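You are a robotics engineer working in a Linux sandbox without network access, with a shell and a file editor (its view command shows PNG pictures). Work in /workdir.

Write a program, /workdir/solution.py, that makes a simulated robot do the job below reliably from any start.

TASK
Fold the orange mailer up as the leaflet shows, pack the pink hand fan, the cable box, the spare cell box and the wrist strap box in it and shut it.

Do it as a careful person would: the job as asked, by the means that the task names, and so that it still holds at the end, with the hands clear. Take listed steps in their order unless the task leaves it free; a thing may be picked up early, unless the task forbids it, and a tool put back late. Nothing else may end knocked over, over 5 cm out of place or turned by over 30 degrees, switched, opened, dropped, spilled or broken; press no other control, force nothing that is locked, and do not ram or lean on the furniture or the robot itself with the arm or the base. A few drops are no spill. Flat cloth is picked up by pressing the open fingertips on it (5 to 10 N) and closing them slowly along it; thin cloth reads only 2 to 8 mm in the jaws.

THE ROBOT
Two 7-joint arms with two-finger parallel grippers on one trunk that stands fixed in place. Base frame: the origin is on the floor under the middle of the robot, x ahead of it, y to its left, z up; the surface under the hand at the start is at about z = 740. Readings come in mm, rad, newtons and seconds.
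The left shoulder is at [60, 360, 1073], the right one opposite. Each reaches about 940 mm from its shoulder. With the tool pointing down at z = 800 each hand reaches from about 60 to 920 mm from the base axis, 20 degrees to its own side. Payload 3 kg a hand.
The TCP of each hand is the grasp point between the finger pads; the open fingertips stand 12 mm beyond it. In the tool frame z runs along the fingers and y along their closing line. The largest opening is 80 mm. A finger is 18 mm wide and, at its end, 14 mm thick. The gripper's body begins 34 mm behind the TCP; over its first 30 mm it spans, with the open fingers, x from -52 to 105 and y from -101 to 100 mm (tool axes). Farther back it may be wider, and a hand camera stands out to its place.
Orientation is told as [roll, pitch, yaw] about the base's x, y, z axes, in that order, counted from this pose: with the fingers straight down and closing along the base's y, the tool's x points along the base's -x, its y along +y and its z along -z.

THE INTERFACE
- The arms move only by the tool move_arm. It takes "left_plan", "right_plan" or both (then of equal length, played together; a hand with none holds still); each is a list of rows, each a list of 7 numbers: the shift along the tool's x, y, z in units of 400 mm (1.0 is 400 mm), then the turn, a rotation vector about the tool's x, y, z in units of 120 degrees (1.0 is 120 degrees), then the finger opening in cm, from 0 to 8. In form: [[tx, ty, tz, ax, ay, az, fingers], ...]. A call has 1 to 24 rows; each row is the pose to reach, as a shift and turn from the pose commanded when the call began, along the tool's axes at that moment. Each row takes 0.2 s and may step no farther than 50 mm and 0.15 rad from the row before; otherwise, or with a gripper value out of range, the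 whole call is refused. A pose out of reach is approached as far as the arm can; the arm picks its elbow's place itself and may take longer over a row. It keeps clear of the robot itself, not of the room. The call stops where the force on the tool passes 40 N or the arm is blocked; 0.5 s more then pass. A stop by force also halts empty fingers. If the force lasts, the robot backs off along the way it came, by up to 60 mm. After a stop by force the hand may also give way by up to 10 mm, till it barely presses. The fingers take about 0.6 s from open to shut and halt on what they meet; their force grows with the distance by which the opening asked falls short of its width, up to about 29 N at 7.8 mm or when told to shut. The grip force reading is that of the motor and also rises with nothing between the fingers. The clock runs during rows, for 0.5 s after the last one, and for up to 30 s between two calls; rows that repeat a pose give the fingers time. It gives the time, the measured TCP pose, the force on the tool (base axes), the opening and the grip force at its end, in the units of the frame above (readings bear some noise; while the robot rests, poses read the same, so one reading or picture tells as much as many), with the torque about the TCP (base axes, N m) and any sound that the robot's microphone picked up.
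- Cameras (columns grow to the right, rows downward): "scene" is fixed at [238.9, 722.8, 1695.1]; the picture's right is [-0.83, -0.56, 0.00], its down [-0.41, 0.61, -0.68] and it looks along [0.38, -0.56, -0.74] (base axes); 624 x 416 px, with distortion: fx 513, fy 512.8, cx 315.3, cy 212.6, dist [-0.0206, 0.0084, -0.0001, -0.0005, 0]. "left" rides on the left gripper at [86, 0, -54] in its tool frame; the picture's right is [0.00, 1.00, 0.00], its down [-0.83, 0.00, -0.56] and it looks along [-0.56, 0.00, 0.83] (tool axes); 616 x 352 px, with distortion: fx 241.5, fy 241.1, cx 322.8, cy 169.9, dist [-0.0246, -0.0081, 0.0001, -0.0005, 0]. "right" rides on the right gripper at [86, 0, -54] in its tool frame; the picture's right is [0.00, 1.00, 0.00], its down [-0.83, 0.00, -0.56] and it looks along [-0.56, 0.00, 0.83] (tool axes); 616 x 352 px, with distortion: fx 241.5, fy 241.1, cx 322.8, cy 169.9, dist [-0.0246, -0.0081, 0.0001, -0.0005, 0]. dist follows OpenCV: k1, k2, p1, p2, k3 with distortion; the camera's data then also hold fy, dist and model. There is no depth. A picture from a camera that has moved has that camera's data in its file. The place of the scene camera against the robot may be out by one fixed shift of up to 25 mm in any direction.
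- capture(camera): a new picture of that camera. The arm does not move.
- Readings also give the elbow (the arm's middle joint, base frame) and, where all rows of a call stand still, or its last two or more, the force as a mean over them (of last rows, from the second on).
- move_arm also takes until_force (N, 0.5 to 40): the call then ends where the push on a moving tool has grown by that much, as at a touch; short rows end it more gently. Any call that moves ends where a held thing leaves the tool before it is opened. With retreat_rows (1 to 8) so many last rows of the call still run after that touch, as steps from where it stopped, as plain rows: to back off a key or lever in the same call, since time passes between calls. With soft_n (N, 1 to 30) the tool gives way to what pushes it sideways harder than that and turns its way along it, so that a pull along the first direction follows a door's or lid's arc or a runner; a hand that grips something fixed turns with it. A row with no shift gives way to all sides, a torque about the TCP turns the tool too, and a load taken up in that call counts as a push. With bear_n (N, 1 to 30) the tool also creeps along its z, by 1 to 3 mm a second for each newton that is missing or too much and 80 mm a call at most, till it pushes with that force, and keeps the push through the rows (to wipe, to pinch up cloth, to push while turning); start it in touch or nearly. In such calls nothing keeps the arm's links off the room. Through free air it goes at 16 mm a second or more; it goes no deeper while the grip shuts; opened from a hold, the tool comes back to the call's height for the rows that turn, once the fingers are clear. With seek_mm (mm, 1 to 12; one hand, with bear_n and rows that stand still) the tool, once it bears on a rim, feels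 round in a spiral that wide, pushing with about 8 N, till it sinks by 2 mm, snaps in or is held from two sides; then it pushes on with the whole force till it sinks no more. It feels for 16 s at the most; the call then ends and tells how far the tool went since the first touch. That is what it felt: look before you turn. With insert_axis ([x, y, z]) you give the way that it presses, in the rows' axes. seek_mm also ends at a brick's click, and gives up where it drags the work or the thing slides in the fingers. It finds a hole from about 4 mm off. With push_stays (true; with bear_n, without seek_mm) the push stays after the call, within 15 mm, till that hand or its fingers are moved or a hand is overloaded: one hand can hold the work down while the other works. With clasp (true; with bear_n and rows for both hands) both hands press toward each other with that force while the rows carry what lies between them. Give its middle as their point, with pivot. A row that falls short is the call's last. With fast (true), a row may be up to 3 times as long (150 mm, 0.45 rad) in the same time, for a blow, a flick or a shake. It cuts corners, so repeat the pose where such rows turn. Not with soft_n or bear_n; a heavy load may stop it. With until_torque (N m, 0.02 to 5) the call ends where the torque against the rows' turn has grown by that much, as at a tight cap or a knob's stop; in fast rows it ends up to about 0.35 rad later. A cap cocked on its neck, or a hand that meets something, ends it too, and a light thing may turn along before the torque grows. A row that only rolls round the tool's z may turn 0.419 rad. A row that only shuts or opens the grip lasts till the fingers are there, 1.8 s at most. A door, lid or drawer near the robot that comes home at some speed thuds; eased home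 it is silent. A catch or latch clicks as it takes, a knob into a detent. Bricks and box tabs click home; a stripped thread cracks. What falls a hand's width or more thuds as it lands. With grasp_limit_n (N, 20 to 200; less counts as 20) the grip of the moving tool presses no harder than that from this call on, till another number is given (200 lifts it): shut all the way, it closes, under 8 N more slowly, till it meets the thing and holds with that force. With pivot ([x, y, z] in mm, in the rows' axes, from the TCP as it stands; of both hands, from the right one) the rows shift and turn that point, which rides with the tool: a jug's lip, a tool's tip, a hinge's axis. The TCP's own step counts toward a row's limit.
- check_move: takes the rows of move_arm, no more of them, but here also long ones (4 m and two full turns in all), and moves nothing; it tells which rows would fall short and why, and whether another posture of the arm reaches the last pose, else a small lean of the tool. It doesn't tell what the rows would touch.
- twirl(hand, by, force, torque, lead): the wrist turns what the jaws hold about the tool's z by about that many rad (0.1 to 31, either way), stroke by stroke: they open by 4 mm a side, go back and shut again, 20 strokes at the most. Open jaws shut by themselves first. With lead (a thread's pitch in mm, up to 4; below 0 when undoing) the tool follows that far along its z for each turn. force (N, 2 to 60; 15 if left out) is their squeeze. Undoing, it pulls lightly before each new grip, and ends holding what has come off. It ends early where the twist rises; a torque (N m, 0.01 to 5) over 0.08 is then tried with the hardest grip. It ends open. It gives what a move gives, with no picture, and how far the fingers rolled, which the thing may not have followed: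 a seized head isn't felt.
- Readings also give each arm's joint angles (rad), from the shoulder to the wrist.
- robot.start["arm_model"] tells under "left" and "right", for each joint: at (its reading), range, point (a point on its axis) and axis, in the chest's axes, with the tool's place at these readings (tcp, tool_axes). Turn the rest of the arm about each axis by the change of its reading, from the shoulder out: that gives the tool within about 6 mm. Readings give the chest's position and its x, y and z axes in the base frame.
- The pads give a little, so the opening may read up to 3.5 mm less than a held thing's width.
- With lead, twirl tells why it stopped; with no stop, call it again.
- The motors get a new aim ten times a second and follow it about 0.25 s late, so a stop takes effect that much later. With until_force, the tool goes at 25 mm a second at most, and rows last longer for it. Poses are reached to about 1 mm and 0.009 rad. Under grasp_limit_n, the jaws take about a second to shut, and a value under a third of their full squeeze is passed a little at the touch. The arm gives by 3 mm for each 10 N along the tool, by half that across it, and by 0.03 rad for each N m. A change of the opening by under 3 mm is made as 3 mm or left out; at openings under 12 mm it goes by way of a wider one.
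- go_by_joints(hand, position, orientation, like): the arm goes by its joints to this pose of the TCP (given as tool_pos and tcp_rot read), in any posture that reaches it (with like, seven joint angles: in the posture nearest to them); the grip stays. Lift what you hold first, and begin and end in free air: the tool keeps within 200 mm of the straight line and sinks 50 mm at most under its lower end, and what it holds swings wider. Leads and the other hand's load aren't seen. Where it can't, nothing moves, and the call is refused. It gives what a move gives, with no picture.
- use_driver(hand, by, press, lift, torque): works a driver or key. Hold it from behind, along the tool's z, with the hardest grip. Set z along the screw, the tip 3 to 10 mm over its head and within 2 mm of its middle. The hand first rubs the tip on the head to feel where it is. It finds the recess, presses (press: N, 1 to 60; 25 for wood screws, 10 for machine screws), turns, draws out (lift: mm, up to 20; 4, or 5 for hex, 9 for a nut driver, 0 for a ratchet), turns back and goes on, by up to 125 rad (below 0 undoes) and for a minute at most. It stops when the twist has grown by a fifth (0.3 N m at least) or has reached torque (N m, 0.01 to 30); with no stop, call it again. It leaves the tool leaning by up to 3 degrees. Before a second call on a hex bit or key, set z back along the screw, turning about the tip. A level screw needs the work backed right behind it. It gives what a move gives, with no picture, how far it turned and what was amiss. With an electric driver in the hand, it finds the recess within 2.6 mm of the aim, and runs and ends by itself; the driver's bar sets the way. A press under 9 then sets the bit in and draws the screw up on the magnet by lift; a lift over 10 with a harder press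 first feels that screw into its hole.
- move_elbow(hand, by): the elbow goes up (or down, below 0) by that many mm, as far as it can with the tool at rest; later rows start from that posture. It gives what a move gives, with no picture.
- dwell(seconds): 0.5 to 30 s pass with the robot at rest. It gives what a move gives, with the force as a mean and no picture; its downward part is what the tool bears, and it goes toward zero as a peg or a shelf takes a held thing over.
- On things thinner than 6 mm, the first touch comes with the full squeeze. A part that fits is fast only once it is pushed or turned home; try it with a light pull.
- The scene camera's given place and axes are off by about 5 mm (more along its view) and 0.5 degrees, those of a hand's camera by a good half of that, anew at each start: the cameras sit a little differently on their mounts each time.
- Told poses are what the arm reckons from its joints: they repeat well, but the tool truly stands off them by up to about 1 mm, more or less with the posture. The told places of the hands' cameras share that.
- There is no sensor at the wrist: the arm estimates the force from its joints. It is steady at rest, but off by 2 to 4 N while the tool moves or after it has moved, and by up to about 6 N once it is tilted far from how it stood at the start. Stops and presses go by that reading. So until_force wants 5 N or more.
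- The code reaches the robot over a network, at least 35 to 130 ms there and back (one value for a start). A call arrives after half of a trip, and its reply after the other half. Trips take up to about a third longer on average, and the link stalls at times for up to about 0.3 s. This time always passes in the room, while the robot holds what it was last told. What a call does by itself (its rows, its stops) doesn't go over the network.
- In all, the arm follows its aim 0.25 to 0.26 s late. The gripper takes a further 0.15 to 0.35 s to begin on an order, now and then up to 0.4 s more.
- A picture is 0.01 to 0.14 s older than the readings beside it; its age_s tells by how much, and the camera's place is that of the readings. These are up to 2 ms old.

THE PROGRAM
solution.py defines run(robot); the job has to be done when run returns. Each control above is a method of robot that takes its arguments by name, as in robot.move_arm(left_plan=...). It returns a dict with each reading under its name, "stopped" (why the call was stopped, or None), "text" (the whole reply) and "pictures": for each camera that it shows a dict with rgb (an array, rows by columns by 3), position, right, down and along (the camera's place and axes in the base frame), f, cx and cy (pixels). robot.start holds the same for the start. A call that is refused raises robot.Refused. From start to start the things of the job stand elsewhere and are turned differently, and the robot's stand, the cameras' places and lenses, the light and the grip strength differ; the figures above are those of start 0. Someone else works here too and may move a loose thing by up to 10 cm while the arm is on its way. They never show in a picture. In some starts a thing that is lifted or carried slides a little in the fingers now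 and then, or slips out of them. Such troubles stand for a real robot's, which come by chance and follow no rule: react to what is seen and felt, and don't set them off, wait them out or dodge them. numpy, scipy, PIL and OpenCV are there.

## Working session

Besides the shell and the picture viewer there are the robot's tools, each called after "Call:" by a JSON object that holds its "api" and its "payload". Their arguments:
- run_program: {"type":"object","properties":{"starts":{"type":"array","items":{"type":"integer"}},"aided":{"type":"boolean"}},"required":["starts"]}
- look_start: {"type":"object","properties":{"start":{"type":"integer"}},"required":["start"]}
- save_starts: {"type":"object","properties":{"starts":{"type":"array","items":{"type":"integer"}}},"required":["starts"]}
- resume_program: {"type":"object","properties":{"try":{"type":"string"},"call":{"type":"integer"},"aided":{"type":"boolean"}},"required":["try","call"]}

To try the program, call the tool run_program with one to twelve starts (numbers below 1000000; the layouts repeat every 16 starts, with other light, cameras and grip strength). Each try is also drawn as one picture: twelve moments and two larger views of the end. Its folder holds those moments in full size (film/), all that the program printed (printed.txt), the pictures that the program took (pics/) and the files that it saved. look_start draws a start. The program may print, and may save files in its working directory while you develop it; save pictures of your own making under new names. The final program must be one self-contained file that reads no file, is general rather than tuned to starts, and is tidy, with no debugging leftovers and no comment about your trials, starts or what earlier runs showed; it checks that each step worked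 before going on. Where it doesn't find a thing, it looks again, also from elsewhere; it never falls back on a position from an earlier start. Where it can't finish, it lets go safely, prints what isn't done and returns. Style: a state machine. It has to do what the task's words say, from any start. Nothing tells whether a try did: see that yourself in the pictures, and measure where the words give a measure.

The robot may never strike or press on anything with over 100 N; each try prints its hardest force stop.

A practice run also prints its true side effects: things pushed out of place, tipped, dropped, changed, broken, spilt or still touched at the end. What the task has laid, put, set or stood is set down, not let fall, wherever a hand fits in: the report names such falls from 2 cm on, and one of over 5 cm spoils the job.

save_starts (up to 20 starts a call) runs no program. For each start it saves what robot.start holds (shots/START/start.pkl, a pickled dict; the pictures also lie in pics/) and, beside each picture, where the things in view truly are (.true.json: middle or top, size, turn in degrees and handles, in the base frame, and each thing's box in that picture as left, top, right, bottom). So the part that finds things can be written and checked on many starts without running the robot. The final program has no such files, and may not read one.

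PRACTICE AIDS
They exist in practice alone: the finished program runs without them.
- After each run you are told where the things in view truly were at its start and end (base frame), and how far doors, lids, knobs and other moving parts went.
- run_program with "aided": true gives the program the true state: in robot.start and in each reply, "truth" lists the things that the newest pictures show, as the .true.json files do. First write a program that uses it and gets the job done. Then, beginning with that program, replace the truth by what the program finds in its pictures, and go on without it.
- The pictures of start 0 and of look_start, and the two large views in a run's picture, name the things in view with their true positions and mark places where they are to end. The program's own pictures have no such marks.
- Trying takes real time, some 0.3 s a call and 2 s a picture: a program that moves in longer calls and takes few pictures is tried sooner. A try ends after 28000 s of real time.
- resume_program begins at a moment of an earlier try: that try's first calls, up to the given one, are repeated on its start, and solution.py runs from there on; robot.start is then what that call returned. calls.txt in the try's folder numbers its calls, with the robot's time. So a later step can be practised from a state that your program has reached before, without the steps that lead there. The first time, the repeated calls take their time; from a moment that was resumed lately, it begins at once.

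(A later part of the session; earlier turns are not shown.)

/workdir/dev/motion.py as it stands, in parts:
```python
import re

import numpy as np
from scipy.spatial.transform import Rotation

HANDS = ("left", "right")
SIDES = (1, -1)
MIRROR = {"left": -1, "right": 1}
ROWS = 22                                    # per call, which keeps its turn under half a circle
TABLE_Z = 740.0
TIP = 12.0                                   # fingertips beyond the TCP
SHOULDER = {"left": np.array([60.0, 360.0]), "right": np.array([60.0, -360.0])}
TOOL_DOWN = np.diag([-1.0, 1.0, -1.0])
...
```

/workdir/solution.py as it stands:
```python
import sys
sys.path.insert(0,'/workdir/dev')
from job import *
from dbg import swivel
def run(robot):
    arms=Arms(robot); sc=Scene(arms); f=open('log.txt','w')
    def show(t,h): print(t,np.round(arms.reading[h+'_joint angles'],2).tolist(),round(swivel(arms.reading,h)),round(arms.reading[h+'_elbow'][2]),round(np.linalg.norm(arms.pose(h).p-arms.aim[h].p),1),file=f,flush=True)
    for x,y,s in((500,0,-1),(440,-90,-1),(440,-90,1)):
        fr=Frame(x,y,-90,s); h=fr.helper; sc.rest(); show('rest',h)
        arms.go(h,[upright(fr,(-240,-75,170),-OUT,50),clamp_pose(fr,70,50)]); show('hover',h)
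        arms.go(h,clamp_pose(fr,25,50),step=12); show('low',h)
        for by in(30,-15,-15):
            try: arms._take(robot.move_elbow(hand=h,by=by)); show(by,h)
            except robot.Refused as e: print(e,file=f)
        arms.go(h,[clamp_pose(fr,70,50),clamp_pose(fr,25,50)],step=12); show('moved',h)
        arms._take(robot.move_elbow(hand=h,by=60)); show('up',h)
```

```bash
cd /workdir/dev; cat scene.py pack.py job.py
```

```text
from itertools import cycle
from sight import *
from fold import *


class Scene:
    """What the robot knows of the table, and the looks that keep it true."""

    def __init__(self, arms):
        self.arms = arms
        self.mounts = {hand: np.zeros(6) for hand in HANDS}
        self.middle = Frame(500, 0, -90)
        self.viewpoints = cycle([(0, 0), (110, 0), (50, 70), (170, 40)])
        self.mailer = self.ground = None
        self.goods, self.packed, self.latched = {}, {}, set()

    def view(self, hand):
        return View(self.arms.robot.capture(camera=hand)["pictures"][hand], self.arms.pose(hand), self.mounts[hand])

    def both_sides(self, spot, fingers, camera):
        return {frame.worker: frame.pose(spot, fingers, camera, 80) for frame in map(self.middle.on, SIDES)}

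    def flanking(self, y):
        """High on either side of the mailer, the cameras on it."""
        return self.both_sides((300, y, 260), leaning(-OUT, 15), OUT)

    def rest(self):
        self.arms.together(self.flanking(20))
        for hand, pose in self.flanking(20).items():
            self.arms.unwind(hand, pose)

    def views_from(self, poses):
        self.arms.together({hand: [pose, pose] for hand, pose in poses.items()})
        self.arms.true_aims()
        return [self.view(hand) for hand in poses]

    def wide_views(self):
        """Pictures of the whole table, taken from other places each time."""
        x, y = next(self.viewpoints)
        return (self.views_from(self.both_sides((230 + x, y - 100, 330), -UP, -REAR)) + self.views_from(self.flanking(20))
                + self.views_from(self.both_sides((250 + x, y + 60, 330), -UP, REAR)))

    def survey(self):
        """Find the flat blank, true the cameras on it, and find the goods and the free table."""
        views = self.wide_views()
        blank = Mailer(dict.fromkeys(PANELS, 0.0), colour="orange", x=self.middle.x + 40, y=self.middle.y, yaw=0)
        blank = fit(views, search_place(views, blank, 294, 180))
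        blank = fit(views, blank, mounts=list(self.mounts.values()), searches=(6, 4, 3, 3))
        if agreement(views, blank) < 0.9:
            raise StepFailed("no flat mailer is in sight")
        self.find_goods(views, GOODS)
        self.ground = Ground(views[:2] + views[4:], [blank, *self.goods.values()])
        self.goods = {name: good for name, good in self.goods.items() if self.on_table(good.frame().origin)}
        self.mailer = blank

    def on_table(self, point):
        return self.ground.bears(point) if self.ground else 200 < point[0] < 920 and abs(point[1]) < 700

    def find_goods(self, views, names):
        for name in names:
            found = find_good(views, GOODS[name], self.on_table)
            if found:
                self.goods[name] = found

    def track(self, expected):
        """Look at the mailer from rest; expected holds the likely angles of the creases just worked on."""
        self.middle = Frame(np.clip(self.mailer["x"], 470, 580), np.clip(self.mailer["y"], -110, 60), -90)
        views = self.views_from(self.flanking(-90)) if self.mailer.but(expected)["back"] > 35 else []
        self.rest()
        views = [view.ignore(self.packed.values()) for view in views + self.views_from(self.flanking(20))]
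        fits = [refit_mailer(views, self.mailer, expected)]
        if agreement(views, fits[0], 30) < 0.92:
            fits.append(refit_mailer(views, search_place(views, self.mailer.but(expected), 126, 40), expected))
        self.mailer = max(fits, key=lambda mailer: agreement(views, mailer, 30))
        self.latched = {side for side in self.latched if self.mailer["outer", side] > 78}
        self.mailer.update({(name, side): 90 for name in SIDE_WALL for side in self.latched})

    def confirm(self, hand):
        """Make sure, just before touching it, that the mailer is still where it was."""
        views = [self.view(hand).ignore(self.packed.values())]
        shift = fit(views, self.mailer).frame().origin - self.mailer.frame().origin
        if np.linalg.norm(shift) > 9 or agreement(views, self.mailer, 30) < 0.75:
            raise StepFailed("the mailer has been moved")
from plan import *
# ---------------------------------------------------------------- packing
# The gripper is as wide as the box, so it leans to bring its fingertips down to the floor.

SLOTS = {"spare cell box": (-66, -21, 21.5), "cable box": (-13, -24, 11), "wrist strap box": (47, -29, -16)}


def take(scene, name, packing):
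    """Grip one of the goods, looking at it on the way down. Returns the hand, the grip and its pose."""
    arms, lift, looks = scene.arms, 90, 0
    while True:
        hand, grip, pose = Planner(scene).grip(name)
        if not grip or packing and not grip.packs:
            raise StepFailed(f"the hand can't get at the {name}")
        if not lift:
            break
        if looks == 0:
            arms.go(hand, pose.at_height(200))
        if lift > 50:
            arms.go(hand, arms.aim[hand].at_height(pose.p[2] - TABLE_Z + lift))
        arms.go(hand, [pose.moved(lift * UP)] * 3, step=25)
        before, looks = scene.goods.pop(name), looks + 1
        found = find_good([scene.view(hand)], GOODS[name], lambda p: scene.on_table(p) and np.linalg.norm(p - pose.p) < 170,
                          whole=False)
        if not found or looks > 6:
            raise StepFailed(f"the {name} is no longer there")
        scene.goods[name] = found
        still = np.linalg.norm(found.frame().origin - before.frame().origin) < 8
        lift = 90 if not still else 36 if lift > 50 else 0
    arms.go(hand, pose.moved(32 * UP))
    arms.go(hand, pose, until_force=8)
    arms.jaws(hand, grip.squeeze)
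    if not arms.holds(hand) or abs(arms.gap(hand) - grip.width) > 4:
        raise StepFailed(f"the {name} is not in the jaws")
    arms.trails[hand] = [arms.aim[hand]]
    return hand, grip, arms.aim[hand]


def let_go(arms, hand, grip):
    arms.trails.clear()
    arms.jaws(hand, grip.width + 6)
    arms.go(hand, arms.aim[hand].moved(-24 * arms.aim[hand].R[:, 2]), step=6)
    arms.go(hand, arms.aim[hand].at_height(135), step=20)


def park(scene, name, claims):
    """Set one of the goods down where it is out of the way."""
    arms = scene.arms
    hand, grip, pose = take(scene, name, packing=False)
    place, there = Planner(scene).parking(name, hand, pose, claims)
    del scene.goods[name]
    arms.go(hand, [pose.moved(40 * UP), there.moved(40 * UP), there.moved(12 * UP)], step=18)
    arms.go(hand, there.moved(UP), step=3)
    let_go(arms, hand, grip)
    scene.goods[name] = place


def carry_to(arms, hand, frame, pose):
    """Take the load round the upright lid and in over a side wall."""
    lifted = arms.aim[hand].at_height(pose.p[2] - TABLE_Z)
    way = [upright(frame, (330 * MIRROR[hand], y, pose.p[2] - TABLE_Z - 7), frame.axes.T @ pose.R[:, 0], pose.gap)
           for y in (frame.local(lifted.p)[1], -50)]
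    arms.go(hand, [lifted, *way, pose], step=25)


def pack_fan(scene, name):
    arms = scene.arms
    hand, grip, _ = take(scene, name, packing=True)
    frame = scene.mailer.frame(-MIRROR[hand])
    del scene.goods[name]

    def over_box(y, z, gap=0):
        Q = turn(OUT, 12) @ turn(REAR, 8)
        return frame.pose((-15, y, z), Q @ -UP, Q @ -OUT, gap)

    carry_to(arms, hand, frame.on(1), over_box(-42, 135))
    arms.go(hand, [over_box(-23, 125), over_box(-22, 90)], step=10)
    arms.go(hand, over_box(-22, 48), step=4)
    arms.trails.clear()
    arms.jaws(hand, 26)
    arms.wait(0.5)
    arms.go(hand, over_box(-22, 70, 26), step=5)
    arms.go(hand, [over_box(-30, 100, 26), over_box(-60, 130, 26)])
    return hand


def push_fan_back(scene, fan):
    """Slide the fan against the back wall, which leaves the front of the box to the cartons."""
    arms = scene.arms
    frame = scene.mailer.frame(1 if cosd(fan["yaw"] - scene.mailer["yaw"]) > 0 else -1)
    way = [upright(frame, p, gap=50) for p in ((290, -50, 150), (-15, -52, 120))]
    arms.go(frame.worker, way)
    arms.go(frame.worker, upright(frame, (-15, -52, 36), gap=50), step=9)
    arms.go(frame.worker, upright(frame, (-15, 12, 36), gap=50), step=6)
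    arms.go(frame.worker, [upright(frame, p, gap=50) for p in ((-15, 0, 36), (-15, -10, 130))], step=20)
    return frame.worker


def pack_carton(scene, name):
    arms, frame = scene.arms, scene.mailer.frame()
    hand, grip, _ = take(scene, name, packing=True)
    x, y, roll = SLOTS[name]
    del scene.goods[name]

    def over_slot(z):
        return frame.pose((x, y, z), leaning(-OUT, roll), -REAR, grip.squeeze)

    floor = CARD + 1.5 + grip.tips[2] * cosd(roll) + grip.width / 2 * abs(sind(roll))
    carry_to(arms, hand, frame, over_slot(floor + 95))
    arms.go(hand, over_slot(floor + 25), step=12)
    arms.go(hand, over_slot(floor), step=4)
    let_go(arms, hand, grip)
    return hand


def look_inside(scene, hand):
    """Take stock of the open box."""
    frame = scene.mailer.frame(MIRROR[hand])
    scene.arms.go(hand, Pose(frame.point((0, -50, 150)), scene.arms.aim[hand].R, 80))
    views = scene.views_from({hand: upright(frame, (15, -50, 140), OUT)})
    scene.packed = {}
    for name in GOODS.keys() - scene.goods.keys():
        found = find_good(views, GOODS[name].but({"z": CARD}), lambda p: (np.abs(frame.local(p)[:2]) < (105, 68)).all(),
                          whole=False, least=0.4)
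        if found:
            scene.packed[name] = found
    scene.arms.go(hand, upright(frame, (270, -50, 200), OUT))
from contextlib import suppress
from collections import Counter
from functools import partial
from pack import *
# ---------------------------------------------------------------- the state machine


class Job:
    """Each state is a method that returns the next one. After every piece of hand work
    comes `check`, which looks at the mailer, and `choose`, which goes by what was seen."""

    TRIES = 6

    def __init__(self, robot):
        self.arms = Arms(robot)
        self.scene = Scene(self.arms)
        self.station = None
        self.expected, self.tries = {}, Counter()

    def run(self, state):
        while state:
            try:
                state = state()
            except (StepFailed, self.arms.robot.Refused) as trouble:
                print("Backing off:", trouble)
                state = self.recover

    def attempt(self, state, subject, *details):
        self.tries[state, subject] += 1
        return partial(state, subject, *details) if self.tries[state, subject] <= self.TRIES else self.give_up

    def with_room(self, zone, frames, *work):
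        """That piece of work, or first the clearing away of goods that lie in its zone."""
        for name in Planner(self.scene).in_the_way(zone, frames):
            return self.attempt(self.clear_away, name, [(zone, frames)])
        return self.attempt(*work)

    def survey(self):
        self.scene.survey()
        self.station = Planner(self.scene).station()
        return self.check

    def check(self):
        self.scene.track(self.expected)
        self.expected = {}
        return self.choose

    def choose(self):
        scene, mailer = self.scene, self.scene.mailer
        if GOODS.keys() - scene.goods.keys() - scene.packed.keys():
            return self.attempt(self.search_goods, len(scene.packed))
        planner = Planner(scene)
        flat = [flap for flap in FLAPS if mailer[flap.name] < flap.enough and mailer["back"] < 35]
        for spare, flap, side in product((12, -12, -30) if len(flat) == 2 else (12,), flat, SIDES):
            if planner.can_fold(flap, mailer.frame(side), spare):
                return self.with_room(flap_zone(mailer, flap), [mailer.frame()], self.raise_flap, flap, side)
        astray = np.linalg.norm(mailer.frame().point(250 * REAR) - self.station.point(250 * REAR))
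        if flat or astray > (15 if mailer["back"] < 35 else 50) or abs(wrap(mailer["yaw"] - self.station.yaw)) > 9:
            goals = planner.place_to_fold(flat[0], self.station) if flat else [self.station]
            handles = [flap for flap in FLAPS if flap not in flat] if mailer["back"] < 35 else FLAPS[:1]
            flap, camera, frames = planner.route(handles, goals)
            return self.with_room(slide_zone(mailer, flap), frames, self.move_mailer, flap, camera, frames)
        ears = [side for side in SIDES if min(mailer["front ear", side], mailer["back ear", side]) < 55]
        if mailer["back"] < 77 and len(ears) == 2:
            return self.with_room(STATION_ZONE, [self.station], self.raise_back, self.station.side)
        for side in ears:
            return self.attempt(self.turn_ears, side)
        for side in set(SIDES) - scene.latched:
            return self.attempt(self.lock_side, side)
        for name, good in scene.packed.items():
            if isinstance(good, Fan) and len(scene.packed) == 1 and mailer.frame().local(good.frame().origin)[1] < 20:
                return self.attempt(self.stow_fan, name)
        grips = {name: planner.grip(name)[1] for name in GOODS if name in scene.goods}
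        for name, grip in grips.items():
            if grip:
                return self.attempt(self.pack, name) if grip.packs else self.attempt(self.clear_away, name, [])
        if grips:
            return self.give_up
        if mailer["lid"] > 83:
            return None
        for side in SIDES:
            if mailer["wing", side] < 68 and mailer["lid"] < 20:
                return self.attempt(self.turn_wing, side)
        return self.attempt(self.shut, self.station.side)

    def search_goods(self, _):
        scene = self.scene
        if len(scene.latched) == 2:
            self.arms.go("right", upright(scene.mailer.frame(), (270, -50, 200), OUT))
            look_inside(scene, "right")
        scene.find_goods(scene.wide_views(), GOODS.keys() - scene.packed.keys())
        return self.check

    def clear_away(self, name, claims):
        park(self.scene, name, claims + [(STATION_ZONE, [self.station]), (card_zone(self.scene.mailer), [self.scene.mailer.frame()])])
        return self.check

    def raise_flap(self, flap, side):
        self.expected = {flap.name: flap.enough + 10}
        flap.fold(self.scene, self.scene.mailer.frame(side))
        return self.check

    def move_mailer(self, flap, camera, frames):
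        slide(self.scene, flap, camera, frames)
        return self.check

    def raise_back(self, side):
        self.expected = {"back": 85, "lid": 1, "tuck": 3}
        fold_back_wall(self.scene, self.scene.mailer.frame(side))
        return self.check

    def turn_ears(self, side):
        fold_ears(self.scene, self.scene.mailer.frame(side))
        self.expected = {("back ear", side): 79, ("front ear", side): 79}
        return self.check

    def lock_side(self, side):
        self.expected = {(name, side): 90 for name in SIDE_WALL}
        if fold_side(self.scene, self.scene.mailer.frame(side)):
            self.scene.latched.add(side)
        return self.check

    def pack(self, name):
        put_in = pack_fan if isinstance(GOODS[name], Fan) else pack_carton
        look_inside(self.scene, put_in(self.scene, name))
        return self.check

    def stow_fan(self, name):
        look_inside(self.scene, push_fan_back(self.scene, self.scene.packed[name]))
        return self.check

    def turn_wing(self, side):
        self.expected = {("wing", side): 82}
        fold_wing(self.scene, self.scene.mailer.frame(side))
        return self.check

    def shut(self, side):
        self.expected = {"lid": 90, "tuck": 90, ("wing", 1): 90, ("wing", -1): 90}
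        shut_lid(self.scene, self.scene.mailer.frame(side))
        return self.check

    def recover(self):
        self.tries[self.recover] += 1
        if self.tries[self.recover] > 6 * self.TRIES:
            return self.give_up
        self.arms.back_off()
        self.scene.rest()
        return self.check if self.scene.mailer else self.survey

    def give_up(self):
        scene, undone = self.scene, []
        if len(scene.latched) < 2:
            undone.append("the mailer is not folded up")
        undone += [f"the {name} is not packed" for name in GOODS if name not in scene.packed]
        print("Not done:", ", ".join(undone + ["the mailer is not shut"]))
        with suppress(StepFailed, self.arms.robot.Refused):
            self.arms.back_off()


def run(robot):
    job = Job(robot)
    job.run(job.survey)
```

```bash
cd /workdir/dev; cat plan.py wrap.py dbg.py shots.py; sed -n 85,105p model.py
```

```text
from itertools import chain, islice, product
from scene import *
# ---------------------------------------------------------------- planning
# A zone is a list of boxes, in the mailer's frame, that the card or the hands will pass through.

MARGIN = 12.0
MIDDLE = vec(0, 59, 0)                       # the blank's centre of mass, and the centre of its turns


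def space(half_width, y0, y1, underside=0):
    return vec(-half_width, min(y0, y1), underside), vec(half_width, max(y0, y1), 1000)


STATION_ZONE = [space(100, 0, 350), space(175, -145, 272), space(262, -165, 185), space(310, -50, 50),
                space(335, -105, 105, 45), space(410, -25, 25, 40), space(430, -105, 175, 90), space(110, 0, 385, 90)]


def clearance(boxes, points):
    """How far each point stays from the nearest box; below 0 inside one."""
    low, high = np.moveaxis(np.array(boxes), 1, 0)
    return np.maximum(low - points[:, None], points[:, None] - high).max(2).min(1)


def hand_parts(gap):
    """Boxes in the tool frame around fingers, body, socket and camera, and the room above them."""
    return [((-9, -gap / 2 - 15, -40), (9, gap / 2 + 15, TIP)), ((-31, -101, -300), (31, 101, -34)),
            ((-52, -18, -300), (0, 18, -45)), ((0, -16, -300), (105, 16, -47))]


def card_zone(mailer):
    return [(low, vec(*high[:2], 1000)) for low, high in mailer.bounds()]


def flap_zone(mailer, flap):
    def beyond(distance):
        return flap.crease - flap.inward[1] * (flap.length + distance)

    return card_zone(mailer) + [space(60, 0, beyond(32)), space(120, 0, beyond(75), 45), space(45, 0, beyond(135), 40)]


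def slide_zone(mailer, flap):
    return card_zone(mailer) + [space(130, flap.crease - 105, flap.crease + 105, 80)]


class Planner:
    """Chooses where the mailer is worked on, how it gets there and where goods wait."""

    def __init__(self, scene):
        self.scene, self.mailer, self.ground = scene, scene.mailer, scene.ground
        self.clouds = {name: good.cloud() for name, good in scene.goods.items()}

    def in_the_way(self, zone, frames):
        return [name for name, cloud in self.clouds.items()
                if any(clearance(zone, frame.local(cloud)).min() < MARGIN for frame in frames)]

    def hindrance(self, zone, frames):
        """A cost in mm of travel for goods to clear away, and for nearing other things or the table's edge."""
        room = np.array([min(clearance(zone, frame.local(self.ground.obstacles)).min(initial=99) - 25,
                             frame.point(MIDDLE)[0] - self.ground.edge - 55) for frame in frames])
        return 60 * len(self.in_the_way(zone, frames)) - 20 * np.minimum(room, 0).sum()

    def station(self):
        """The place, square to the robot, where the box is erected, packed and shut."""
        frames = [Frame(x, y, -90, 1 if y <= 0 else -1) for x in range(440, 541, 10) for y in range(-90, 61, 10)]
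        frames = [f for f in frames if spare_reach(f.worker, tuck_grip(f, 0, 97)) > 5]
        return min(frames, key=lambda f: abs(f.x - 505) + abs(f.y) / 2 + 10 * max(0, self.ground.edge + 85 - f.x)
                   + self.hindrance(STATION_ZONE, [f]))

    def can_fold(self, flap, frame, spare):
        pin = flap.pinned(frame)
        return (frame.side * frame.direction(flap.inward)[1] > -0.2 and pin.p[0] > self.ground.edge + 20 + spare
                and all(comfortable(frame.worker, flap.raked(frame, a), spare) for a in (30, 10, flap.overbend))
                and comfortable(frame.helper, pin, spare))

    def place_to_fold(self, flap, station):
        """A place where this flap can be raised, not far off the way to the station."""
        ends = self.mailer.frame(), station

        def travel(frame):
            return sum(np.hypot(np.linalg.norm(frame.point(MIDDLE) - end.point(MIDDLE)), 3 * wrap(frame.yaw - end.yaw))
                       for end in ends)

        frames = [Frame(x, y, yaw, side) for x in range(380, 641, 20) for y in range(-200, 161, 30)
                  for yaw in range(-180, 180, 12) for side in SIDES]
        workable = islice((f for f in sorted(frames, key=travel) if self.can_fold(flap, f, 35)), 120)
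        zone = flap_zone(self.mailer, flap)
        return sorted(workable, key=lambda f: travel(f) + self.hindrance(zone, [f]))

    def route(self, handles, goals):
        """The handle, the side of its hand's camera and the frames on the way to the first goal that can be had."""
        start = self.mailer.frame()
        for goal in goals:
            spin, shift = wrap(goal.yaw - start.yaw), goal.point(MIDDLE) - start.point(MIDDLE)
            routes = []
            for detour in product((0, -40, 40, -80, 80), repeat=2):
                frames = []
                for t in np.linspace(0, 1, 9):
                    middle = start.point(MIDDLE) + t * shift + sind(180 * t) * vec(*detour, 0)
                    frames.append(Frame(*(middle - turn(UP, start.yaw + t * spin) @ MIDDLE)[:2], start.yaw + t * spin))
                routes += [(np.hypot(*detour) + self.hindrance(slide_zone(self.mailer, flap), frames), flap, frames)
                           for flap in handles]
            for _, flap, frames in sorted(routes, key=lambda route: route[0]):
                own_side = -1 if frames[4].point((0, flap.crease, 0))[1] > 0 else 1
                for side, camera in product((own_side, -own_side), SIDES):
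                    mirrored = [frame.on(side) for frame in frames]
                    if all(comfortable(f.worker, flap.handle(f, camera, 86), 8) for f in mirrored):
                        return flap, camera, mirrored
        raise StepFailed("the mailer can't be brought into reach")

    def crowding(self, pose, points, room):
        """By how much a hand at this pose would come nearer to the points than it should."""
        return max(0, room - clearance(hand_parts(pose.gap), (points - pose.p) @ pose.R).min(initial=room))

    def grip(self, name, place=None):
        """The best way to take one of the goods, as (hand, grip, pose); grips fit for packing come first."""
        good, choices = place or self.scene.goods[name], []
        others = np.vstack([self.mailer.cloud(), *(cloud for other, cloud in self.clouds.items() if other != name)])
        hand = HANDS[int(good["y"] < self.mailer["y"])]
        for grip, play, lean in product(good.grips(), (28, 12), (0, 12, -12, 24, -24)):
            pose = good.frame().pose(grip.tips, leaning(grip.camera, lean), grip.camera, min(80, grip.width + play))
            if comfortable(hand, pose, 0) and not self.crowding(pose, others, 3):
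                grip = grip._replace(packs=grip.packs and not lean)
                rank = self.crowding(pose, self.ground.obstacles, 3), not grip.packs, abs(lean), -play, pose.R[0, 0]
                choices.append((rank, hand, grip, pose))
        return min(choices, key=lambda choice: choice[0], default=(None,) * 4)[1:]

    def parking(self, name, hand, pose, claims):
        """The nearest place for one of the goods outside all claims, each a zone with its frames,
        and the pose there of the hand that holds it."""
        good, card = self.scene.goods[name], self.mailer.bounds()
        others = [(other.bounds(), other.frame()) for other in self.scene.goods.values() if other is not good]

        def held(place):
            return Pose(place.frame().point(good.frame().local(pose.p)), turn(UP, place["yaw"] - good["yaw"]) @ pose.R, pose.gap)

        def is_free(place):
            if not comfortable(hand, held(place), 10):
                return False
            cloud = place.frame().point(good.frame().local(self.clouds[name]))
            on_the_way = np.vstack([t * cloud + (1 - t) * self.clouds[name] for t in (0.4, 0.7)])
            return (self.ground.is_free(cloud, 30)
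                    and all(clearance(zone, frame.local(cloud)).min() > 2 * MARGIN for zone, frames in claims for frame in frames)
                    and all(clearance(bounds, frame.local(cloud)).min() > 3 * MARGIN for bounds, frame in others)
                    and clearance(card, self.mailer.frame().local(on_the_way)).min() > MARGIN
                    and not self.crowding(held(place), self.ground.obstacles, MARGIN))

        def is_handy(place):
            taker, grip, taking = self.grip(name, place)
            return (grip and grip.packs and comfortable(taker, taking, 30)
                    and not self.crowding(taking, self.ground.obstacles, MARGIN))

        moves = product(range(-320, 321, 16), range(-320, 321, 16), range(-75, 76, 25))
        places = (good.moved(move).but({"yaw": good["yaw"] + move[2]}) for move in sorted(moves, key=np.linalg.norm))
        free = list(islice(filter(is_free, places), 200))
        for place in chain(filter(is_handy, free), free):
            return place, held(place)
        raise StepFailed(f"there is no free spot for the {name}")
"debug wrapper: logs calls and truth, saves views and job states"
import sys,time,json
sys.path.insert(0,'/workdir/dev')
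import job as J, scene as S, motion
from dbg import *
from shots import true_mailer,fine_mailer,NAMES,TN
from functools import partial
OPT=dict(fix=False,stop=None,resume=None,maxrec=4)
def nm(k): return short(TN[k])
class DScene(S.Scene):
    def view(s,hand):
        spy=s.arms.robot; r=spy.capture(camera=hand); p=dict(r['pictures'][hand]); s.fresh=getattr(s,'fresh',set())|{t['name'] for t in r.get('truth') or []}; t=s.arms.pose(hand)
        pickle.dump(dict({k:v for k,v in p.items() if k!='rgb'},png=cv2.imencode('.png',p['rgb'])[1],cam=hand,T=dict(spy.T),fresh={t['name'] for t in r.get('truth') or []},tool=(t.p,t.R,t.gap),mount=s.mounts[hand].copy(),tag=sys._getframe(1).f_code.co_name if 'views_from' not in (sys._getframe(1).f_code.co_name,sys._getframe(2).f_code.co_name) else '',state=spy.state,
            mailer=dict(s.mailer or {}),expected=getattr(s,'exp',None)),open(f'view{spy.n:03d}.pkl','wb'))
        return S.View(p,t,s.mounts[hand])
    def track(s,expected):
        s.exp=dict(expected); s.fresh=set(); spy=s.arms.robot
        vf=s.views_from; keep=[]; s.views_from=lambda p:keep.append(vf(p)) or keep[-1]
        try: super().track(expected)
        finally: s.exp=None; del s.views_from
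        m=s.mailer; o=f"  seen {m['x']:.0f},{m['y']:.0f},{m['yaw']:.0f} agree {S.agreement(sum(keep,[]),m,30):.2f} "
        if 'orange mailer' in spy.T:
            t=true_mailer(spy.T); t.update({k:np.nan for k in TN if 'orange mailer '+TN[k] not in s.fresh}); e=[m['x']-t['x'],m['y']-t['y'],wrap(m['yaw']-t['yaw'])]
            o+='err %.1f,%.1f,%.1f '%tuple(e)+' '.join(f"{nm(k)}={m[k]:.0f}/{t[k]:.0f}" for k in TN if k in expected or abs(m[k]-t[k])>12)
            if OPT['fix']:
                if np.hypot(*e[:2])>3.5 or abs(e[2])>1.5: m.update({k:t[k] for k in S.PLACE}); o+=' FIXPOSE'
                for k in TN:
                    if (m[k] or k in expected) and abs(m[k]-t[k])>14: m[k]=t[k]; o+=' FIX'+nm(k)
        else: o+=' '.join(f"{nm(k)}={m[k]:.0f}" for k in expected)
        for n,g in s.packed.items(): o+=f" {n[:4]}{np.round(m.frame().local(g.frame().origin)[:2]).astype(int).tolist()}" if 'pack' in spy.state or 'stow' in spy.state else ''
        print(o,file=spy.f,flush=True)
import pack
_c=pack.carry_to
def carry_to(arms,hand,frame,pose):
    _c(arms,hand,frame,pose); DJob.me.scene.view(hand)
pack.carry_to=carry_to
import cv2
class DJob(J.Job):
    def __init__(s,robot):
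        super().__init__(robot); s.scene=DScene(s.arms); DJob.me=s
    def run(s,state):
        spy=s.arms.robot; rec=0
        while state:
            name=getattr(state,'func',state).__name__; a=getattr(state,'args',())
            label=name+(f"({getattr(a[0],'name',a[0])})" if a else '')
            if name=='choose':
                sc=s.scene; pickle.dump(dict(scene={k:v for k,v in vars(sc).items() if k!='arms'},job={k:v for k,v in vars(s).items() if k not in('arms','scene','tries')},aim=s.arms.aim),open(f'state{spy.n:03d}.pkl','wb'))
            elif name!='check': print(f"## {spy.n} {label} t={s.arms.reading['clock']:.0f}",file=spy.f,flush=True)
            if name not in('check','choose'): spy.state=label
            if OPT['stop'] and label.startswith(OPT['stop']): return
            try: state=state()
            except (StepFailed,spy.Refused) as e:
                print(f'## FAIL {label}: {e}',file=spy.f,flush=True); print('FAIL',label,str(e)[:70]); state=s.recover; rec+=1
                if rec>OPT['maxrec']: return
        print('## end',spy.n,file=spy.f,flush=True)
def run(robot):
    spy=Spy(robot); spy.Refused=robot.Refused; spy.state=''; job=DJob(spy)
    if OPT['resume']:
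        tr,n=OPT['resume']; d=pickle.load(open(f'/workdir/runs/{tr}/state{n:03d}.pkl','rb')); spy.n=n
        vars(job.scene).update(d['scene']); vars(job).update(d['job']); job.arms.aim=d['aim']
        return job.run(job.choose)
    job.run(job.survey)
import numpy as np
from motion import *
import shape
SH={'left ':'L','right ':'R','outer wall':'out','inner wall':'in','wall top':'top','front ear':'fe','back ear':'be','front wall':'F','back wall':'B','lid wing':'w','tuck flap':'tuck','orange mailer ':''}
def short(n):
    for a,b in SH.items(): n=n.replace(a,b)
    return n
LIM=[[-2.86,2.86],[-1.73,1.73],[-2.86,2.86],[0.105,3.037],[-2.86,2.86],[-0.576,3.124],[-3.648,2.077]]
STD=('clock','left_','right_','chest','left joints allow','right joints allow','stops so far')
def swivel(r,h):
    "elbow's angle out of the upright plane through shoulder and wrist; >0 outward"
    import kin
    P=kin.fk(h,r[h+'_joint angles'],True)[2]; a=unit(P[4]-P[0]); e=P[3]-P[0]; side=unit(np.cross(a,UP))*MIRROR[h]; up=unit(UP-a*a[2])
    return np.degrees(np.arctan2(e@side,e@up))
class Spy:
    """wraps robot: logs each call to log.txt, keeps truth"""
    def __init__(s,robot):
        s.r=robot; s.start=robot.start; s.T={}; s.A={}; s.n=0; s.f=open('log.txt','w'); s.tag=''; s.M=None; s.lastM=''; s.warn=''; s.quiet=False; s.last=robot.start; s.note(robot.start,'start',HANDS)
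    def note(s,r,name,hands):
        ch=[]
        for t in r.get('truth') or []:
            s.T[t['name']]=t
            if 'now' in t:
                k=short(t['name'])
                if abs(t['now']-s.A.get(k,0))>0.9: ch.append(f"{k}={t['now']:.0f}"); s.A[k]=t['now']
        o=f"{s.n} {s.tag} "; s.tag=''
        m=s.T.get('orange mailer')
        if m: s.M=Frame(*m['centre'][:2],m['yaw'])
        if name=='capture':
            if ch: print(o+'cap '+' '.join(ch),file=s.f,flush=True)
            return
        M=s.M or Frame(0,0,0)
        for h in hands:
            o+=f"{h[0]}{np.round(M.local(r[h+'_tool_pos']),1).tolist()}F{np.round(r[h+'_contact_force']@M.axes).astype(int).tolist()}g{r[h+'_grip_width']:.0f} "
        if m:
            ms=f"M{[int(v) for v in m['centre']]}{m['yaw']:.0f}t{m['tilt']} ".replace('742]','741]')
            if ms!=s.lastM: o+=ms; s.lastM=ms
        o+=' '.join(sorted(ch))+s.warn; s.warn=''
        for h in hands:
            for i,q in enumerate(r[h+'_joint angles']):
                lo,hi=LIM[i]
                if min(q-lo,hi-q)<0.12 or (i==2 and abs(q)>1.7): o+=f' {h[0]}J{i+1}={q:.2f}'
        for h in hands:
            w=swivel(r,h)
            if abs(w)>12: o+=f' {h[0]}sw{w:.0f}'
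        if not 'jf' in vars(s): s.jf=open('joints.txt','w')
        print(s.n,*[f"{h[0]} {np.round(r[h+'_joint angles'],2).tolist()} {swivel(r,h):.0f}" for h in HANDS],file=s.jf,flush=True)
        o+=' '.join(' !'+l[:150] for l in r['text'].split('\n') if l and not l.startswith(STD))
        print(o.replace(', ',','),file=s.f,flush=True)
    def __getattr__(s,name):
        def call(**kw):
            if name=='move_arm': s.clear(kw)
            r=getattr(s.r,name)(**kw); s.n+=1
            if 'left_tool_pos' in r: s.last=r
            if name!='check_move': s.note(r,name,[h for h in HANDS if h+'_plan' in kw or kw.get('hand')==h] or HANDS)
            return r
        return call
    def frame(s):
        m=s.T['orange mailer']; return Frame(*m['centre'][:2],m['yaw'])
    def clear(s,kw):
        n=len(kw.get('left_plan') or kw.get('right_plan')); best=(1e9,''); low=(1e9,''); sp=1e9
        for i in sorted(set(list(range(0,n,2))+[n-1])):
            P={}
            for h in HANDS:
                R=Rotation.from_euler('xyz',s.last[h+'_tcp_rot']).as_matrix()@TOOL_DOWN; p=np.array(s.last[h+'_tool_pos']); g=s.last[h+'_grip_width']
                if h+'_plan' in kw:
                    w=np.array(kw[h+'_plan'][i]); p=p+R@w[:3]*400; R=R@Rotation.from_rotvec(w[3:6]*np.radians(120)).as_matrix(); g=w[6]*10
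                    low=min(low,shape.lowest(Pose(p,R,g))); sp=min(sp,spare_reach(h,Pose(p,R,g)))
                P[h]=Pose(p,R,g)
            best=min(best,shape.between(P['left'],P['right']))
        if best[0]<15: s.warn+=f' HH{best[0]:.0f}:{best[1]}'
        if low[0]<12: s.warn+=f' LOW{low[0]:.0f}:{low[1]}'
        if sp<25: s.warn+=f' REACH{sp:.0f}'
import pickle,os
class DArms(Arms):
    """keeps the aims per call so that a try can be resumed at any moment"""
    def __init__(s,spy,tr=None,call=0):
        super().__init__(spy); s.base=call; s.hist={}
        f=f'/workdir/runs/{tr}/aims.pkl'
        if tr and os.path.exists(f):
            s.hist={k:v for k,v in pickle.load(open(f,'rb')).items() if k<=call}
            if s.hist: s.aim={h:Pose(*v) for h,v in s.hist[max(s.hist)].items()}
    def _play(s,rows,options):
        r=super()._play(rows,options)
        s.hist[s.base+s.robot.n]={h:(a.p,a.R,a.gap) for h,a in s.aim.items()}
        pickle.dump(s.hist,open('aims.pkl','wb'))
        return r
import pickle,glob,cv2,numpy as np
def shots(run):
    A=pickle.load(open(f'/workdir/runs/{run}/aims.pkl','rb')); out=[]
    for f in sorted(glob.glob(f'/workdir/runs/{run}/shot*.pkl')):
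        p=pickle.load(open(f,'rb')); p['n']=int(f[-7:-4]); p['aim']=A[max(k for k in A if k<=p['n'])]; out.append(p)
    return out
def sheet(ims,cols,sc=1,out='/workdir/v/m.png'):
    ims=[cv2.resize(i,None,fx=sc,fy=sc,interpolation=cv2.INTER_AREA) for i in ims]
    while len(ims)%cols: ims.append(ims[0]*0)
    cv2.imwrite(out,np.vstack([np.hstack(ims[k:k+cols]) for k in range(0,len(ims),cols)])[...,::-1])
from sight import *
NAMES={'hand fan':'pink hand fan'}
TN={'front':'front wall','back':'back wall','lid':'lid','tuck':'tuck flap'}
for s,w in ((1,'right'),(-1,'left')):
    TN.update({('front ear',s):w+' front ear',('back ear',s):w+' back ear',('wing',s):w+' lid wing',('outer',s):w+' outer wall',('rim',s):w+' wall top',('inner',s):w+' inner wall'})
def true_mailer(T):
    m=T['orange mailer']; M=Mailer({n:0.0 for n in PANELS},colour='orange',x=m['centre'][0],y=m['centre'][1],yaw=m['yaw'])
    for k,n in TN.items():
        if 'orange mailer '+n in T: M[k]=T['orange mailer '+n]['now']
    return M
def fine_mailer(T):
    "pose from all flat panel centres"
    M=true_mailer(T); loc={'front':(0,-106.5),'back':(0,106.5),'lid':(0,211.35)}
    for s in SIDES: loc.update({('outer',s):(s*150.8,0),('rim',s):(s*191.7,0),('inner',s):(s*232.2,0)})
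    A=[(0,0)];B=[T['orange mailer']['centre'][:2]]
    for k,v in loc.items():
        if 'orange mailer '+TN[k] in T: A.append(v); B.append(T['orange mailer '+TN[k]]['centre'][:2])
    A=np.array(A)@[1,1j]; B=np.array(B)@[1,1j]; r=((B-B.mean())*np.conj(A-A.mean())).sum(); r/=abs(r); t=B.mean()-r*A.mean()
    return M.but(dict(x=t.real,y=t.imag,yaw=np.degrees(np.angle(r))))
def view(p,mounts):
    h=p['cam']; return View(p,Pose(*p['aim'][h]),mounts[h])
def overlay(v,things):
    im=np.ascontiguousarray((v.rgb*(0.5+0.5*v.seen[...,None])).astype(np.uint8))
    for t in things:
        if t is None: continue
        for px in map(v.project,t.solids()): cv2.polylines(im,[np.round(px[hull(px)]*8).astype(np.int32)],True,(255,255,0),1,cv2.LINE_AA,3)
    return im
def views(run,pred=lambda p:True):
    out=[]
    for f in sorted(glob.glob(f'/workdir/runs/{run}/view*.pkl')):
        p=pickle.load(open(f,'rb')); p['n']=int(f.split('view')[-1][:-4]); p['run']=f.split('/')[-2]
        if pred(p): p['rgb']=cv2.imdecode(p['png'],1); p['v']=View(p,Pose(*p['tool']),p['mount']); p['M']=Mailer(p['mailer']); out.append(p)
    return out

class Carton(Thing):
    """A small box; its size is given as it lies: length, width, height."""

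    period = 180

    def shape(self):
        length, width, height = self["size"]
        return [slab(rectangle(-length / 2, length / 2, -width / 2, width / 2), 0, height)]

    def postures(self):
        a, b, c = sorted(self["size"], reverse=True)
        return [self.but({"size": size}) for size in dict.fromkeys([(a, b, c), (a, c, b), (b, c, a)])]

    def grips(self):
        """The jaws stop just under the width, since the cartons are soft."""
        length, width, height = self["size"]
        return [Grip(vec(0, 0, max(7.5, height - 36)), vec(*camera, 0), span, span - 3, span == width)
                for camera, span in (((1, 0), width), ((-1, 0), width), ((0, 1), length), ((0, -1), length))]
```

```bash
cd /workdir; ls runs | tail -32; nproc; free -g; cat dev/use dev/s dev/l dev/t10.py dev/t8.py dev/ed.py
```

```text
062_start33
063_start25
064_start27
064_start28
064_start29
064_start30
064_start31
064_start36
065_start34
065_start35
065_start37
065_start38
065_start39
065_start40
065_start43
065_start46
065_start47
065_start52
066_start34
067_start34
068_start48
068_start49
068_start50
068_start54
068_start56
068_start57
068_start58
068_start62
068_start63
068_start68
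069_start50
070_start1
2
               total        used        free      shared  buff/cache   available
Mem:               3           0           3           0           0           3
Swap:              0           0           0
#!/bin/bash
# make solution.py the debug wrapper with the given options
cat > /workdir/solution.py <<EE
import sys
sys.path.insert(0,'/workdir/dev')
from wrap import run,OPT
OPT.update($1)
EE
#!/bin/bash
# state summary of the runs of the last call (or of run prefix $1); only notable looks are shown
cd /workdir; n=${1:-$(ls runs|tail -1|cut -c1-3)}; for d in runs/${n}*; do echo "== $d"; python - $d <<'P'
import sys,re
o=''
for l in open(sys.argv[1]+'/log.txt'):
    if l.startswith('## '): o+=' | '+re.sub(r' t=\d+','',l[3:].strip()).replace('raise_flap','flap').replace('move_mailer','mv').replace('turn_','').replace('lock_side','lock').replace('hand fan','fan').replace('spare cell box','cell').replace('cable box','cable').replace('wrist strap box','strap').replace('clear_away','park')[:95]
    elif l.startswith('  seen'):
        e=re.search(r'err (\S+)',l)
        if e and max(abs(float(v)) for v in e.group(1).split(','))>2.2: o+=' ERR'+e.group(1)
        for k,a,b in re.findall(r'(\w+)=(-?\d+)/(-?\d+)',l):
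            if abs(int(a)-int(b))>10 or k in('Rw','Lw') and int(b)<85 or k=='lid' and int(a)>20: o+=f' {k}={a}/{b}'
        e=re.search(r'agree (\S+)',l)
        if e and float(e.group(1))<0.93: o+=' A'+e.group(1)
print(o)
P
done
#!/bin/bash
# show the log of the last run
cd /workdir; d=$(ls -d runs/*|tail -1); echo $d; tail -n ${1:-200} $d/log.txt
from shots import *
from job import *
import sys,time
from multiprocessing import Pool
def one(run):
    P=views(run,lambda p:p['n']<=9); M={h:np.zeros(6) for h in HANDS}
    sc=Scene(None); sc.mounts=M; sc.wide_views=lambda:[View(p,Pose(*p['tool']),M[p['cam']]) for p in P]; T=P[-1]['T']; t0=time.process_time()
    try: sc.survey()
    except StepFailed as e: return f'{run} {e}'
    o=f"{run} {time.process_time()-t0:.0f}s edge {sc.ground.edge} {sc.ground.span}"
    if not T: return o+str(len(sc.goods))
    t=true_mailer(T); o+=f" e {sc.mailer['x']-t['x']:.0f},{sc.mailer['y']-t['y']:.0f},{wrap(sc.mailer['yaw']-t['yaw']):.0f}"
    for n in GOODS:
        g=sc.goods.get(n); t=T[NAMES.get(n,n)]; o+=f" {n[:4]}"+(f"{np.hypot(g['x']-t['centre'][0],g['y']-t['centre'][1]):.0f}/{wrap(g['yaw']-t['yaw'],g.period):.0f}" if g else 'MISS')
    return o
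if __name__=='__main__':
    cv2.setNumThreads(1)
    runs=sorted(r.split('/')[-1] for a in sys.argv[1:] for r in glob.glob(f'/workdir/runs/{a}*'))
    for o in map(one,runs): print(o,flush=True)
from shots import *
import sys
for run in ('062_start25','062_start26','062_start32','062_start33'):
    P=views(run,lambda p:('pack' in p['state'] or 'stow' in p['state']) and abs(p['tool'][0][2]-740-152)<2 and p['tool'][2]>78)
    for p in P:
        fr=p['M'].frame(); o=f"{run[-2:]} {p['n']}"
        for name in GOODS:
            g=find_good([p['v']],GOODS[name].but({'z':CARD}),lambda q:(np.abs(fr.local(q)[:2])<(105,68)).all(),whole=False,least=0.2)
            t=p['T'][NAMES.get(name,name)]; inside=(np.abs(fr.local(t['centre'])[:2])<(105,68)).all()
            if g: o+=f" {name[:5]} {agreement([p['v']],g):.2f} e({g['x']-t['centre'][0]:.0f},{g['y']-t['centre'][1]:.0f},{wrap(g['yaw']-t['yaw'],g.period):.0f})"+('' if inside else 'FALSE')
            elif inside: o+=f' {name[:5]} MISS'
        print(o)
def sub(f,a,b):
    f='/workdir/dev/'+f; s=open(f).read(); assert s.count(a)==1,(f,a,s.count(a)); open(f,'w').write(s.replace(a,b))
```

```bash
cd /workdir/dev; cat > build.py <<'E'
"concatenate the modules into the self-contained solution"
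import re,sys
DOC='''"""Fold the orange mailer, pack the fan and the three cartons into it and shut it.

The hand cameras find the blank by fitting a hinged model of it to its outline. The front
wall and the tuck are creased first and then serve as handles to bring the blank square to
the robot; back wall, ears and side walls follow, then the goods, the wings and the lid.
After each step the mailer is looked at again, and the next step follows from what is seen.
Lengths are in mm and angles in degrees unless said otherwise.
"""
'''
HEAD='''import re
from collections import Counter, namedtuple
from contextlib import suppress
from functools import partial
from itertools import chain, cycle, islice, product

import cv2
import numpy as np
from scipy import ndimage
from scipy.spatial.transform import Rotation

'''
parts=[]
for m in 'motion model sight fold scene plan pack job'.split():
    s=open(f'/workdir/dev/{m}.py').read()
    parts.append(re.sub(r'^(import|from) .*\n','',s,flags=re.M).strip('\n'))
open(sys.argv[1] if len(sys.argv)>1 else '/workdir/solution.py','w').write(DOC+HEAD+'\n\n\n'.join(parts)+'\n')
E
python build.py /tmp/sol.py; cd /tmp; python -c "import sol"; python -m pyflakes sol.py 2>&1 | head; wc sol.py; awk 'length>125' sol.py | wc -l
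```

```text
python3.13: No module named pyflakes
 1562  9067 75946 sol.py
5
```

```bash
cd /workdir; dev/s 068
```

```text
== runs/068_start48
 | 0 survey | 13 flap(front) | FAIL flap(front): stopped in row 8 (left hand): the force on the tool passed its limit at 40 N  | 23 recover | 33 flap(front) | FAIL flap(front): the edge slipped off the fingers | 41 recover | 52 flap(front) | FAIL flap(front): the edge slipped off the fingers | 60 recover | 70 flap(front) | 88 flap(front) | 106 mv(front) | 118 flap(tuck) | 136 park(fan) | 154 mv(front) | 166 raise_back(-1) | 193 ears(1) | 221 ears(-1) | 249 lock(1) | 296 lock(-1) | 352 pack(fan) | 381 stow_fan(fan) | 396 pack(cell) | 424 pack(cable) | 452 pack(strap) | 480 wing(1) | 497 wing(-1) | 514 shut(-1) Rw=76/89 | end 548
== runs/068_start49
 | 0 survey | 13 flap(front) | 33 mv(front) | 45 flap(tuck) | 64 mv(front) | 76 park(fan) | 94 raise_back(-1) | 121 ears(1) | 149 ears(-1) | 178 lock(1) | 225 lock(-1) | 276 pack(fan) | 305 stow_fan(fan) | 320 pack(cell) | 348 pack(cable) | 375 pack(strap) | FAIL pack(strap): stopped in row 21 (right hand): the held thing left the tool; the commanded p | 385 recover | 398 search_goods(3) | 419 pack(strap) | 451 wing(1) | 468 wing(-1) | 485 shut(-1) Rw=76/89 | end 519
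== runs/068_start50
 | 0 survey | 13 park(fan) | 31 flap(front) | 50 mv(front) | 62 flap(tuck) | 80 mv(front) | 92 raise_back(-1) | 119 ears(1) | 147 ears(-1) | 175 lock(1) | 224 lock(-1) Lout=79/5 Ltop=0/12 Lin=77/-1 A0.85 | 287 lock(-1) | FAIL lock(-1): row 7 was out of reach | 297 recover Lout=71/5 Ltop=0/12 Lin=98/-1 A0.84 | 311 lock(-1) | FAIL lock(-1): stopped in row 11 (left hand): the force on the tool passed its limit at 42 N (t | 321 recover Lfe=66/79 Lout=83/5 Ltop=0/12 Lin=90/-1 A0.84 | 334 lock(-1) | FAIL lock(-1): row 7 was out of reach | 344 recover Lfe=67/80 Lout=99/5 Ltop=38/12 Lin=84/-1 A0.83 | 358 lock(-1) | FAIL lock(-1): stopped in row 11 (left hand): the force on the tool passed its limit at 45 N (t | 368 recover Lbe=85/74 Lout=68/5 Ltop=0/12 Lin=99/-1 A0.84 | 381 lock(-1) | FAIL lock(-1): row 7 was out of reach | 391 recover Lout=82/5 Ltop=0/12 Lin=85/-1 A0.85 | 405 give_up | end 410
== runs/068_start54
 | 0 survey | 13 flap(front) | 32 mv(front) | 44 flap(tuck) | 65 park(fan) | 83 mv(front) | 95 raise_back(1) | 122 ears(1) | 150 ears(-1) | 178 lock(1) | 224 lock(-1) | FAIL lock(-1): row 2 was out of reach | 246 recover Ltop=0/53 Lin=61/4 | 260 lock(-1) | 296 pack(fan) | 325 stow_fan(fan) | 340 pack(cell) | 368 pack(cable) | 396 pack(strap) | 424 wing(1) | 441 wing(-1) | 458 shut(1) Lw=63/88 | end 492
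== runs/068_start56
 | 0 survey | 13 flap(front) | 32 mv(front) | 44 flap(tuck) | 63 mv(front) | 75 park(cell) | 93 raise_back(1) | 120 ears(1) | 148 ears(-1) | FAIL ears(-1): row 18 was out of reach | 157 recover Lbe=0/50 | 171 ears(-1) | FAIL ears(-1): row 18 was out of reach | 180 recover Lbe=0/52 | 194 ears(-1) | FAIL ears(-1): row 18 was out of reach | 203 recover Lbe=0/53 | 217 ears(-1) | FAIL ears(-1): row 18 was out of reach | 226 recover Lbe=0/54 | 240 ears(-1) | FAIL ears(-1): row 17 was out of reach | 249 recover Lbe=0/54 | 264 ears(-1) | 292 lock(1) A0.89 | 344 lock(-1) | FAIL lock(-1): row 5 was out of reach
== runs/068_start57
 | 0 survey | 13 flap(front) | FAIL flap(front): stopped in row 3 (left hand): the force on the tool passed its limit at 40 N  | 23 recover | 34 flap(front) | FAIL flap(front): stopped in row 2 (left hand): the force on the tool passed its limit at 40 N  | 43 recover | 53 flap(front) | FAIL flap(front): stopped in row 2 (left hand): the force on the tool passed its limit at 40 N  | 62 recover | 73 flap(front) | 92 mv(front) | 104 flap(tuck) | 123 mv(front) | 137 raise_back(1) | 164 ears(1) | 193 ears(-1) | 222 lock(1) | 265 lock(-1) | 312 pack(fan) | 341 stow_fan(fan) | 356 pack(cell) | 384 pack(cable) | 412 pack(strap) | 440 wing(1) | 457 wing(-1) ERR-0.6,2.6,0.3 | 474 shut(1) Rw=73/89 Lw=74/89 | 508 shut(1) Rw=72/89 Lw=74/89 | 534 shut(1) Rw=72/89 Lw=74/89 | 560 shut(1) Rw=73/89 Lw=74/89 | 587 shut(1) Rw=70/89 Lw=76/89 | 613 shut(1) Rw=75/89 Lw=76/89 | 639 give_up | end 644
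== runs/068_start58
 | 0 survey | 13 flap(front) | 32 mv(front) | 44 flap(tuck) | 65 mv(front) | 77 raise_back(-1) | 104 ears(1) | FAIL ears(1): row 18 was out of reach | 113 recover Rbe=0/50 | 127 ears(1) | FAIL ears(1): row 18 was out of reach | 136 recover Rbe=0/52 | 150 ears(1) | FAIL ears(1): row 17 was out of reach | 159 recover Rbe=0/52 | 172 ears(1) | 201 ears(-1) | 230 lock(1) | 278 lock(-1) Lfe=131/79 Lout=91/5 Lin=83/1 A0.84 | 341 lock(-1) | FAIL lock(-1): stopped in row 9 (left hand): the force on the tool passed its limit at 42 N (th | 351 recover | 365 lock(-1) | FAIL lock(-1): the edge slipped off the fingers | 380 recover Lfe=130/78 Lbe=65/76 Lout=95/6 Ltop=0/15 Lin=78/4 A0.83 | 393 lock(-1) | FAIL lock(-1): the mailer has been moved
== runs/068_start62
 | 0 survey | 13 flap(front) | 33 mv(front) | 45 flap(tuck) | 64 park(fan) | 82 mv(front) | 95 raise_back(1) | 122 ears(1) | 150 ears(-1) | 178 lock(1) | 228 lock(-1) | 291 lock(-1) | FAIL lock(-1): the edge slipped off the fingers | 304 recover Lfe=65/80 Lout=93/4 Ltop=0/13 Lin=53/6 A0.84 | 318 lock(-1) | FAIL lock(-1): the mailer has been moved | 320 recover Lfe=66/80 Lout=93/4 Ltop=0/13 Lin=54/6 A0.84 | 333 lock(-1) | FAIL lock(-1): the mailer has been moved | 335 recover Lfe=63/80 Lout=93/4 Ltop=0/13 Lin=81/6 A0.83 | 348 lock(-1) | FAIL lock(-1): stopped in row 11 (left hand): the force on the tool passed its limit at 46 N (t | 358 recover ERR-0.4,-2.3,-0.0 Lout=95/4 Ltop=0/13 Lin=52/6 A0.84 | 372 lock(-1) | FAIL lock(-1): stopped in row 6 (right hand): the force on the tool passed its limit at 50 N (t | 386 recover Lfe=66/80 Lout=96/4 Lin=67/6 A0.83 | 399 give_up | end 404
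== runs/068_start63
 | 0 survey | 13 flap(front) | FAIL flap(front): the edge slipped off the fingers | 23 recover | 33 flap(front) | 55 mv(front) | 67 flap(tuck) | 85 mv(front) | 98 park(fan) | 116 raise_back(1) | 143 ears(1) | 171 ears(-1) | FAIL ears(-1): row 11 was out of reach | 183 recover Lbe=0/78 | 197 ears(-1) | 225 lock(1) tuck=35/3 A0.81 | 272 lock(-1) tuck=36/3 A0.72 | 321 pack(fan) tuck=34/3 A0.69 | 350 stow_fan(fan) tuck=32/3 A0.70 | 365 pack(cell) tuck=35/3 A0.67 | 393 pack(cable) tuck=33/3 A0.66 | 422 pack(strap) tuck=29/3 A0.63 | 450 wing(1) tuck=26/3 A0.66 | 467 wing(-1) tuck=-10/3 A0.69 | 484 shut(1) | FAIL shut(1): the mailer has been moved | 487 recover | 501 shut(1) | end 535
== runs/068_start68
 | 0 survey | 13 park(cell) | 31 flap(front) | 54 park(fan) | 72 flap(tuck) | 90 mv(tuck) | 104 raise_back(1) | 131 ears(1) | 159 ears(-1) | FAIL ears(-1): stopped in row 13 (left hand): the arm was blocked (arm near the other arm); the | 168 recover Lbe=0/30 | 181 ears(-1) | 211 lock(1) | 259 lock(-1) | 306 pack(fan) | FAIL pack(fan): the fan is no longer there | 328 recover | 341 search_goods(0) | 362 pack(fan) | FAIL pack(fan): the fan is no longer there | 384 recover | 397 search_goods(0) | 418 pack(fan) | 453 stow_fan(fan) | 468 pack(cell) | 496 pack(cable) | FAIL pack(cable): the cable is no longer there | 500 recover | 513 search_goods(2) | 534 pack(cable) | 562 pack(strap) | 591 wing(1) | 608 wing(-1) | 625 shut(1) Rw=59/89 Lw=59/89 | end 659
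```

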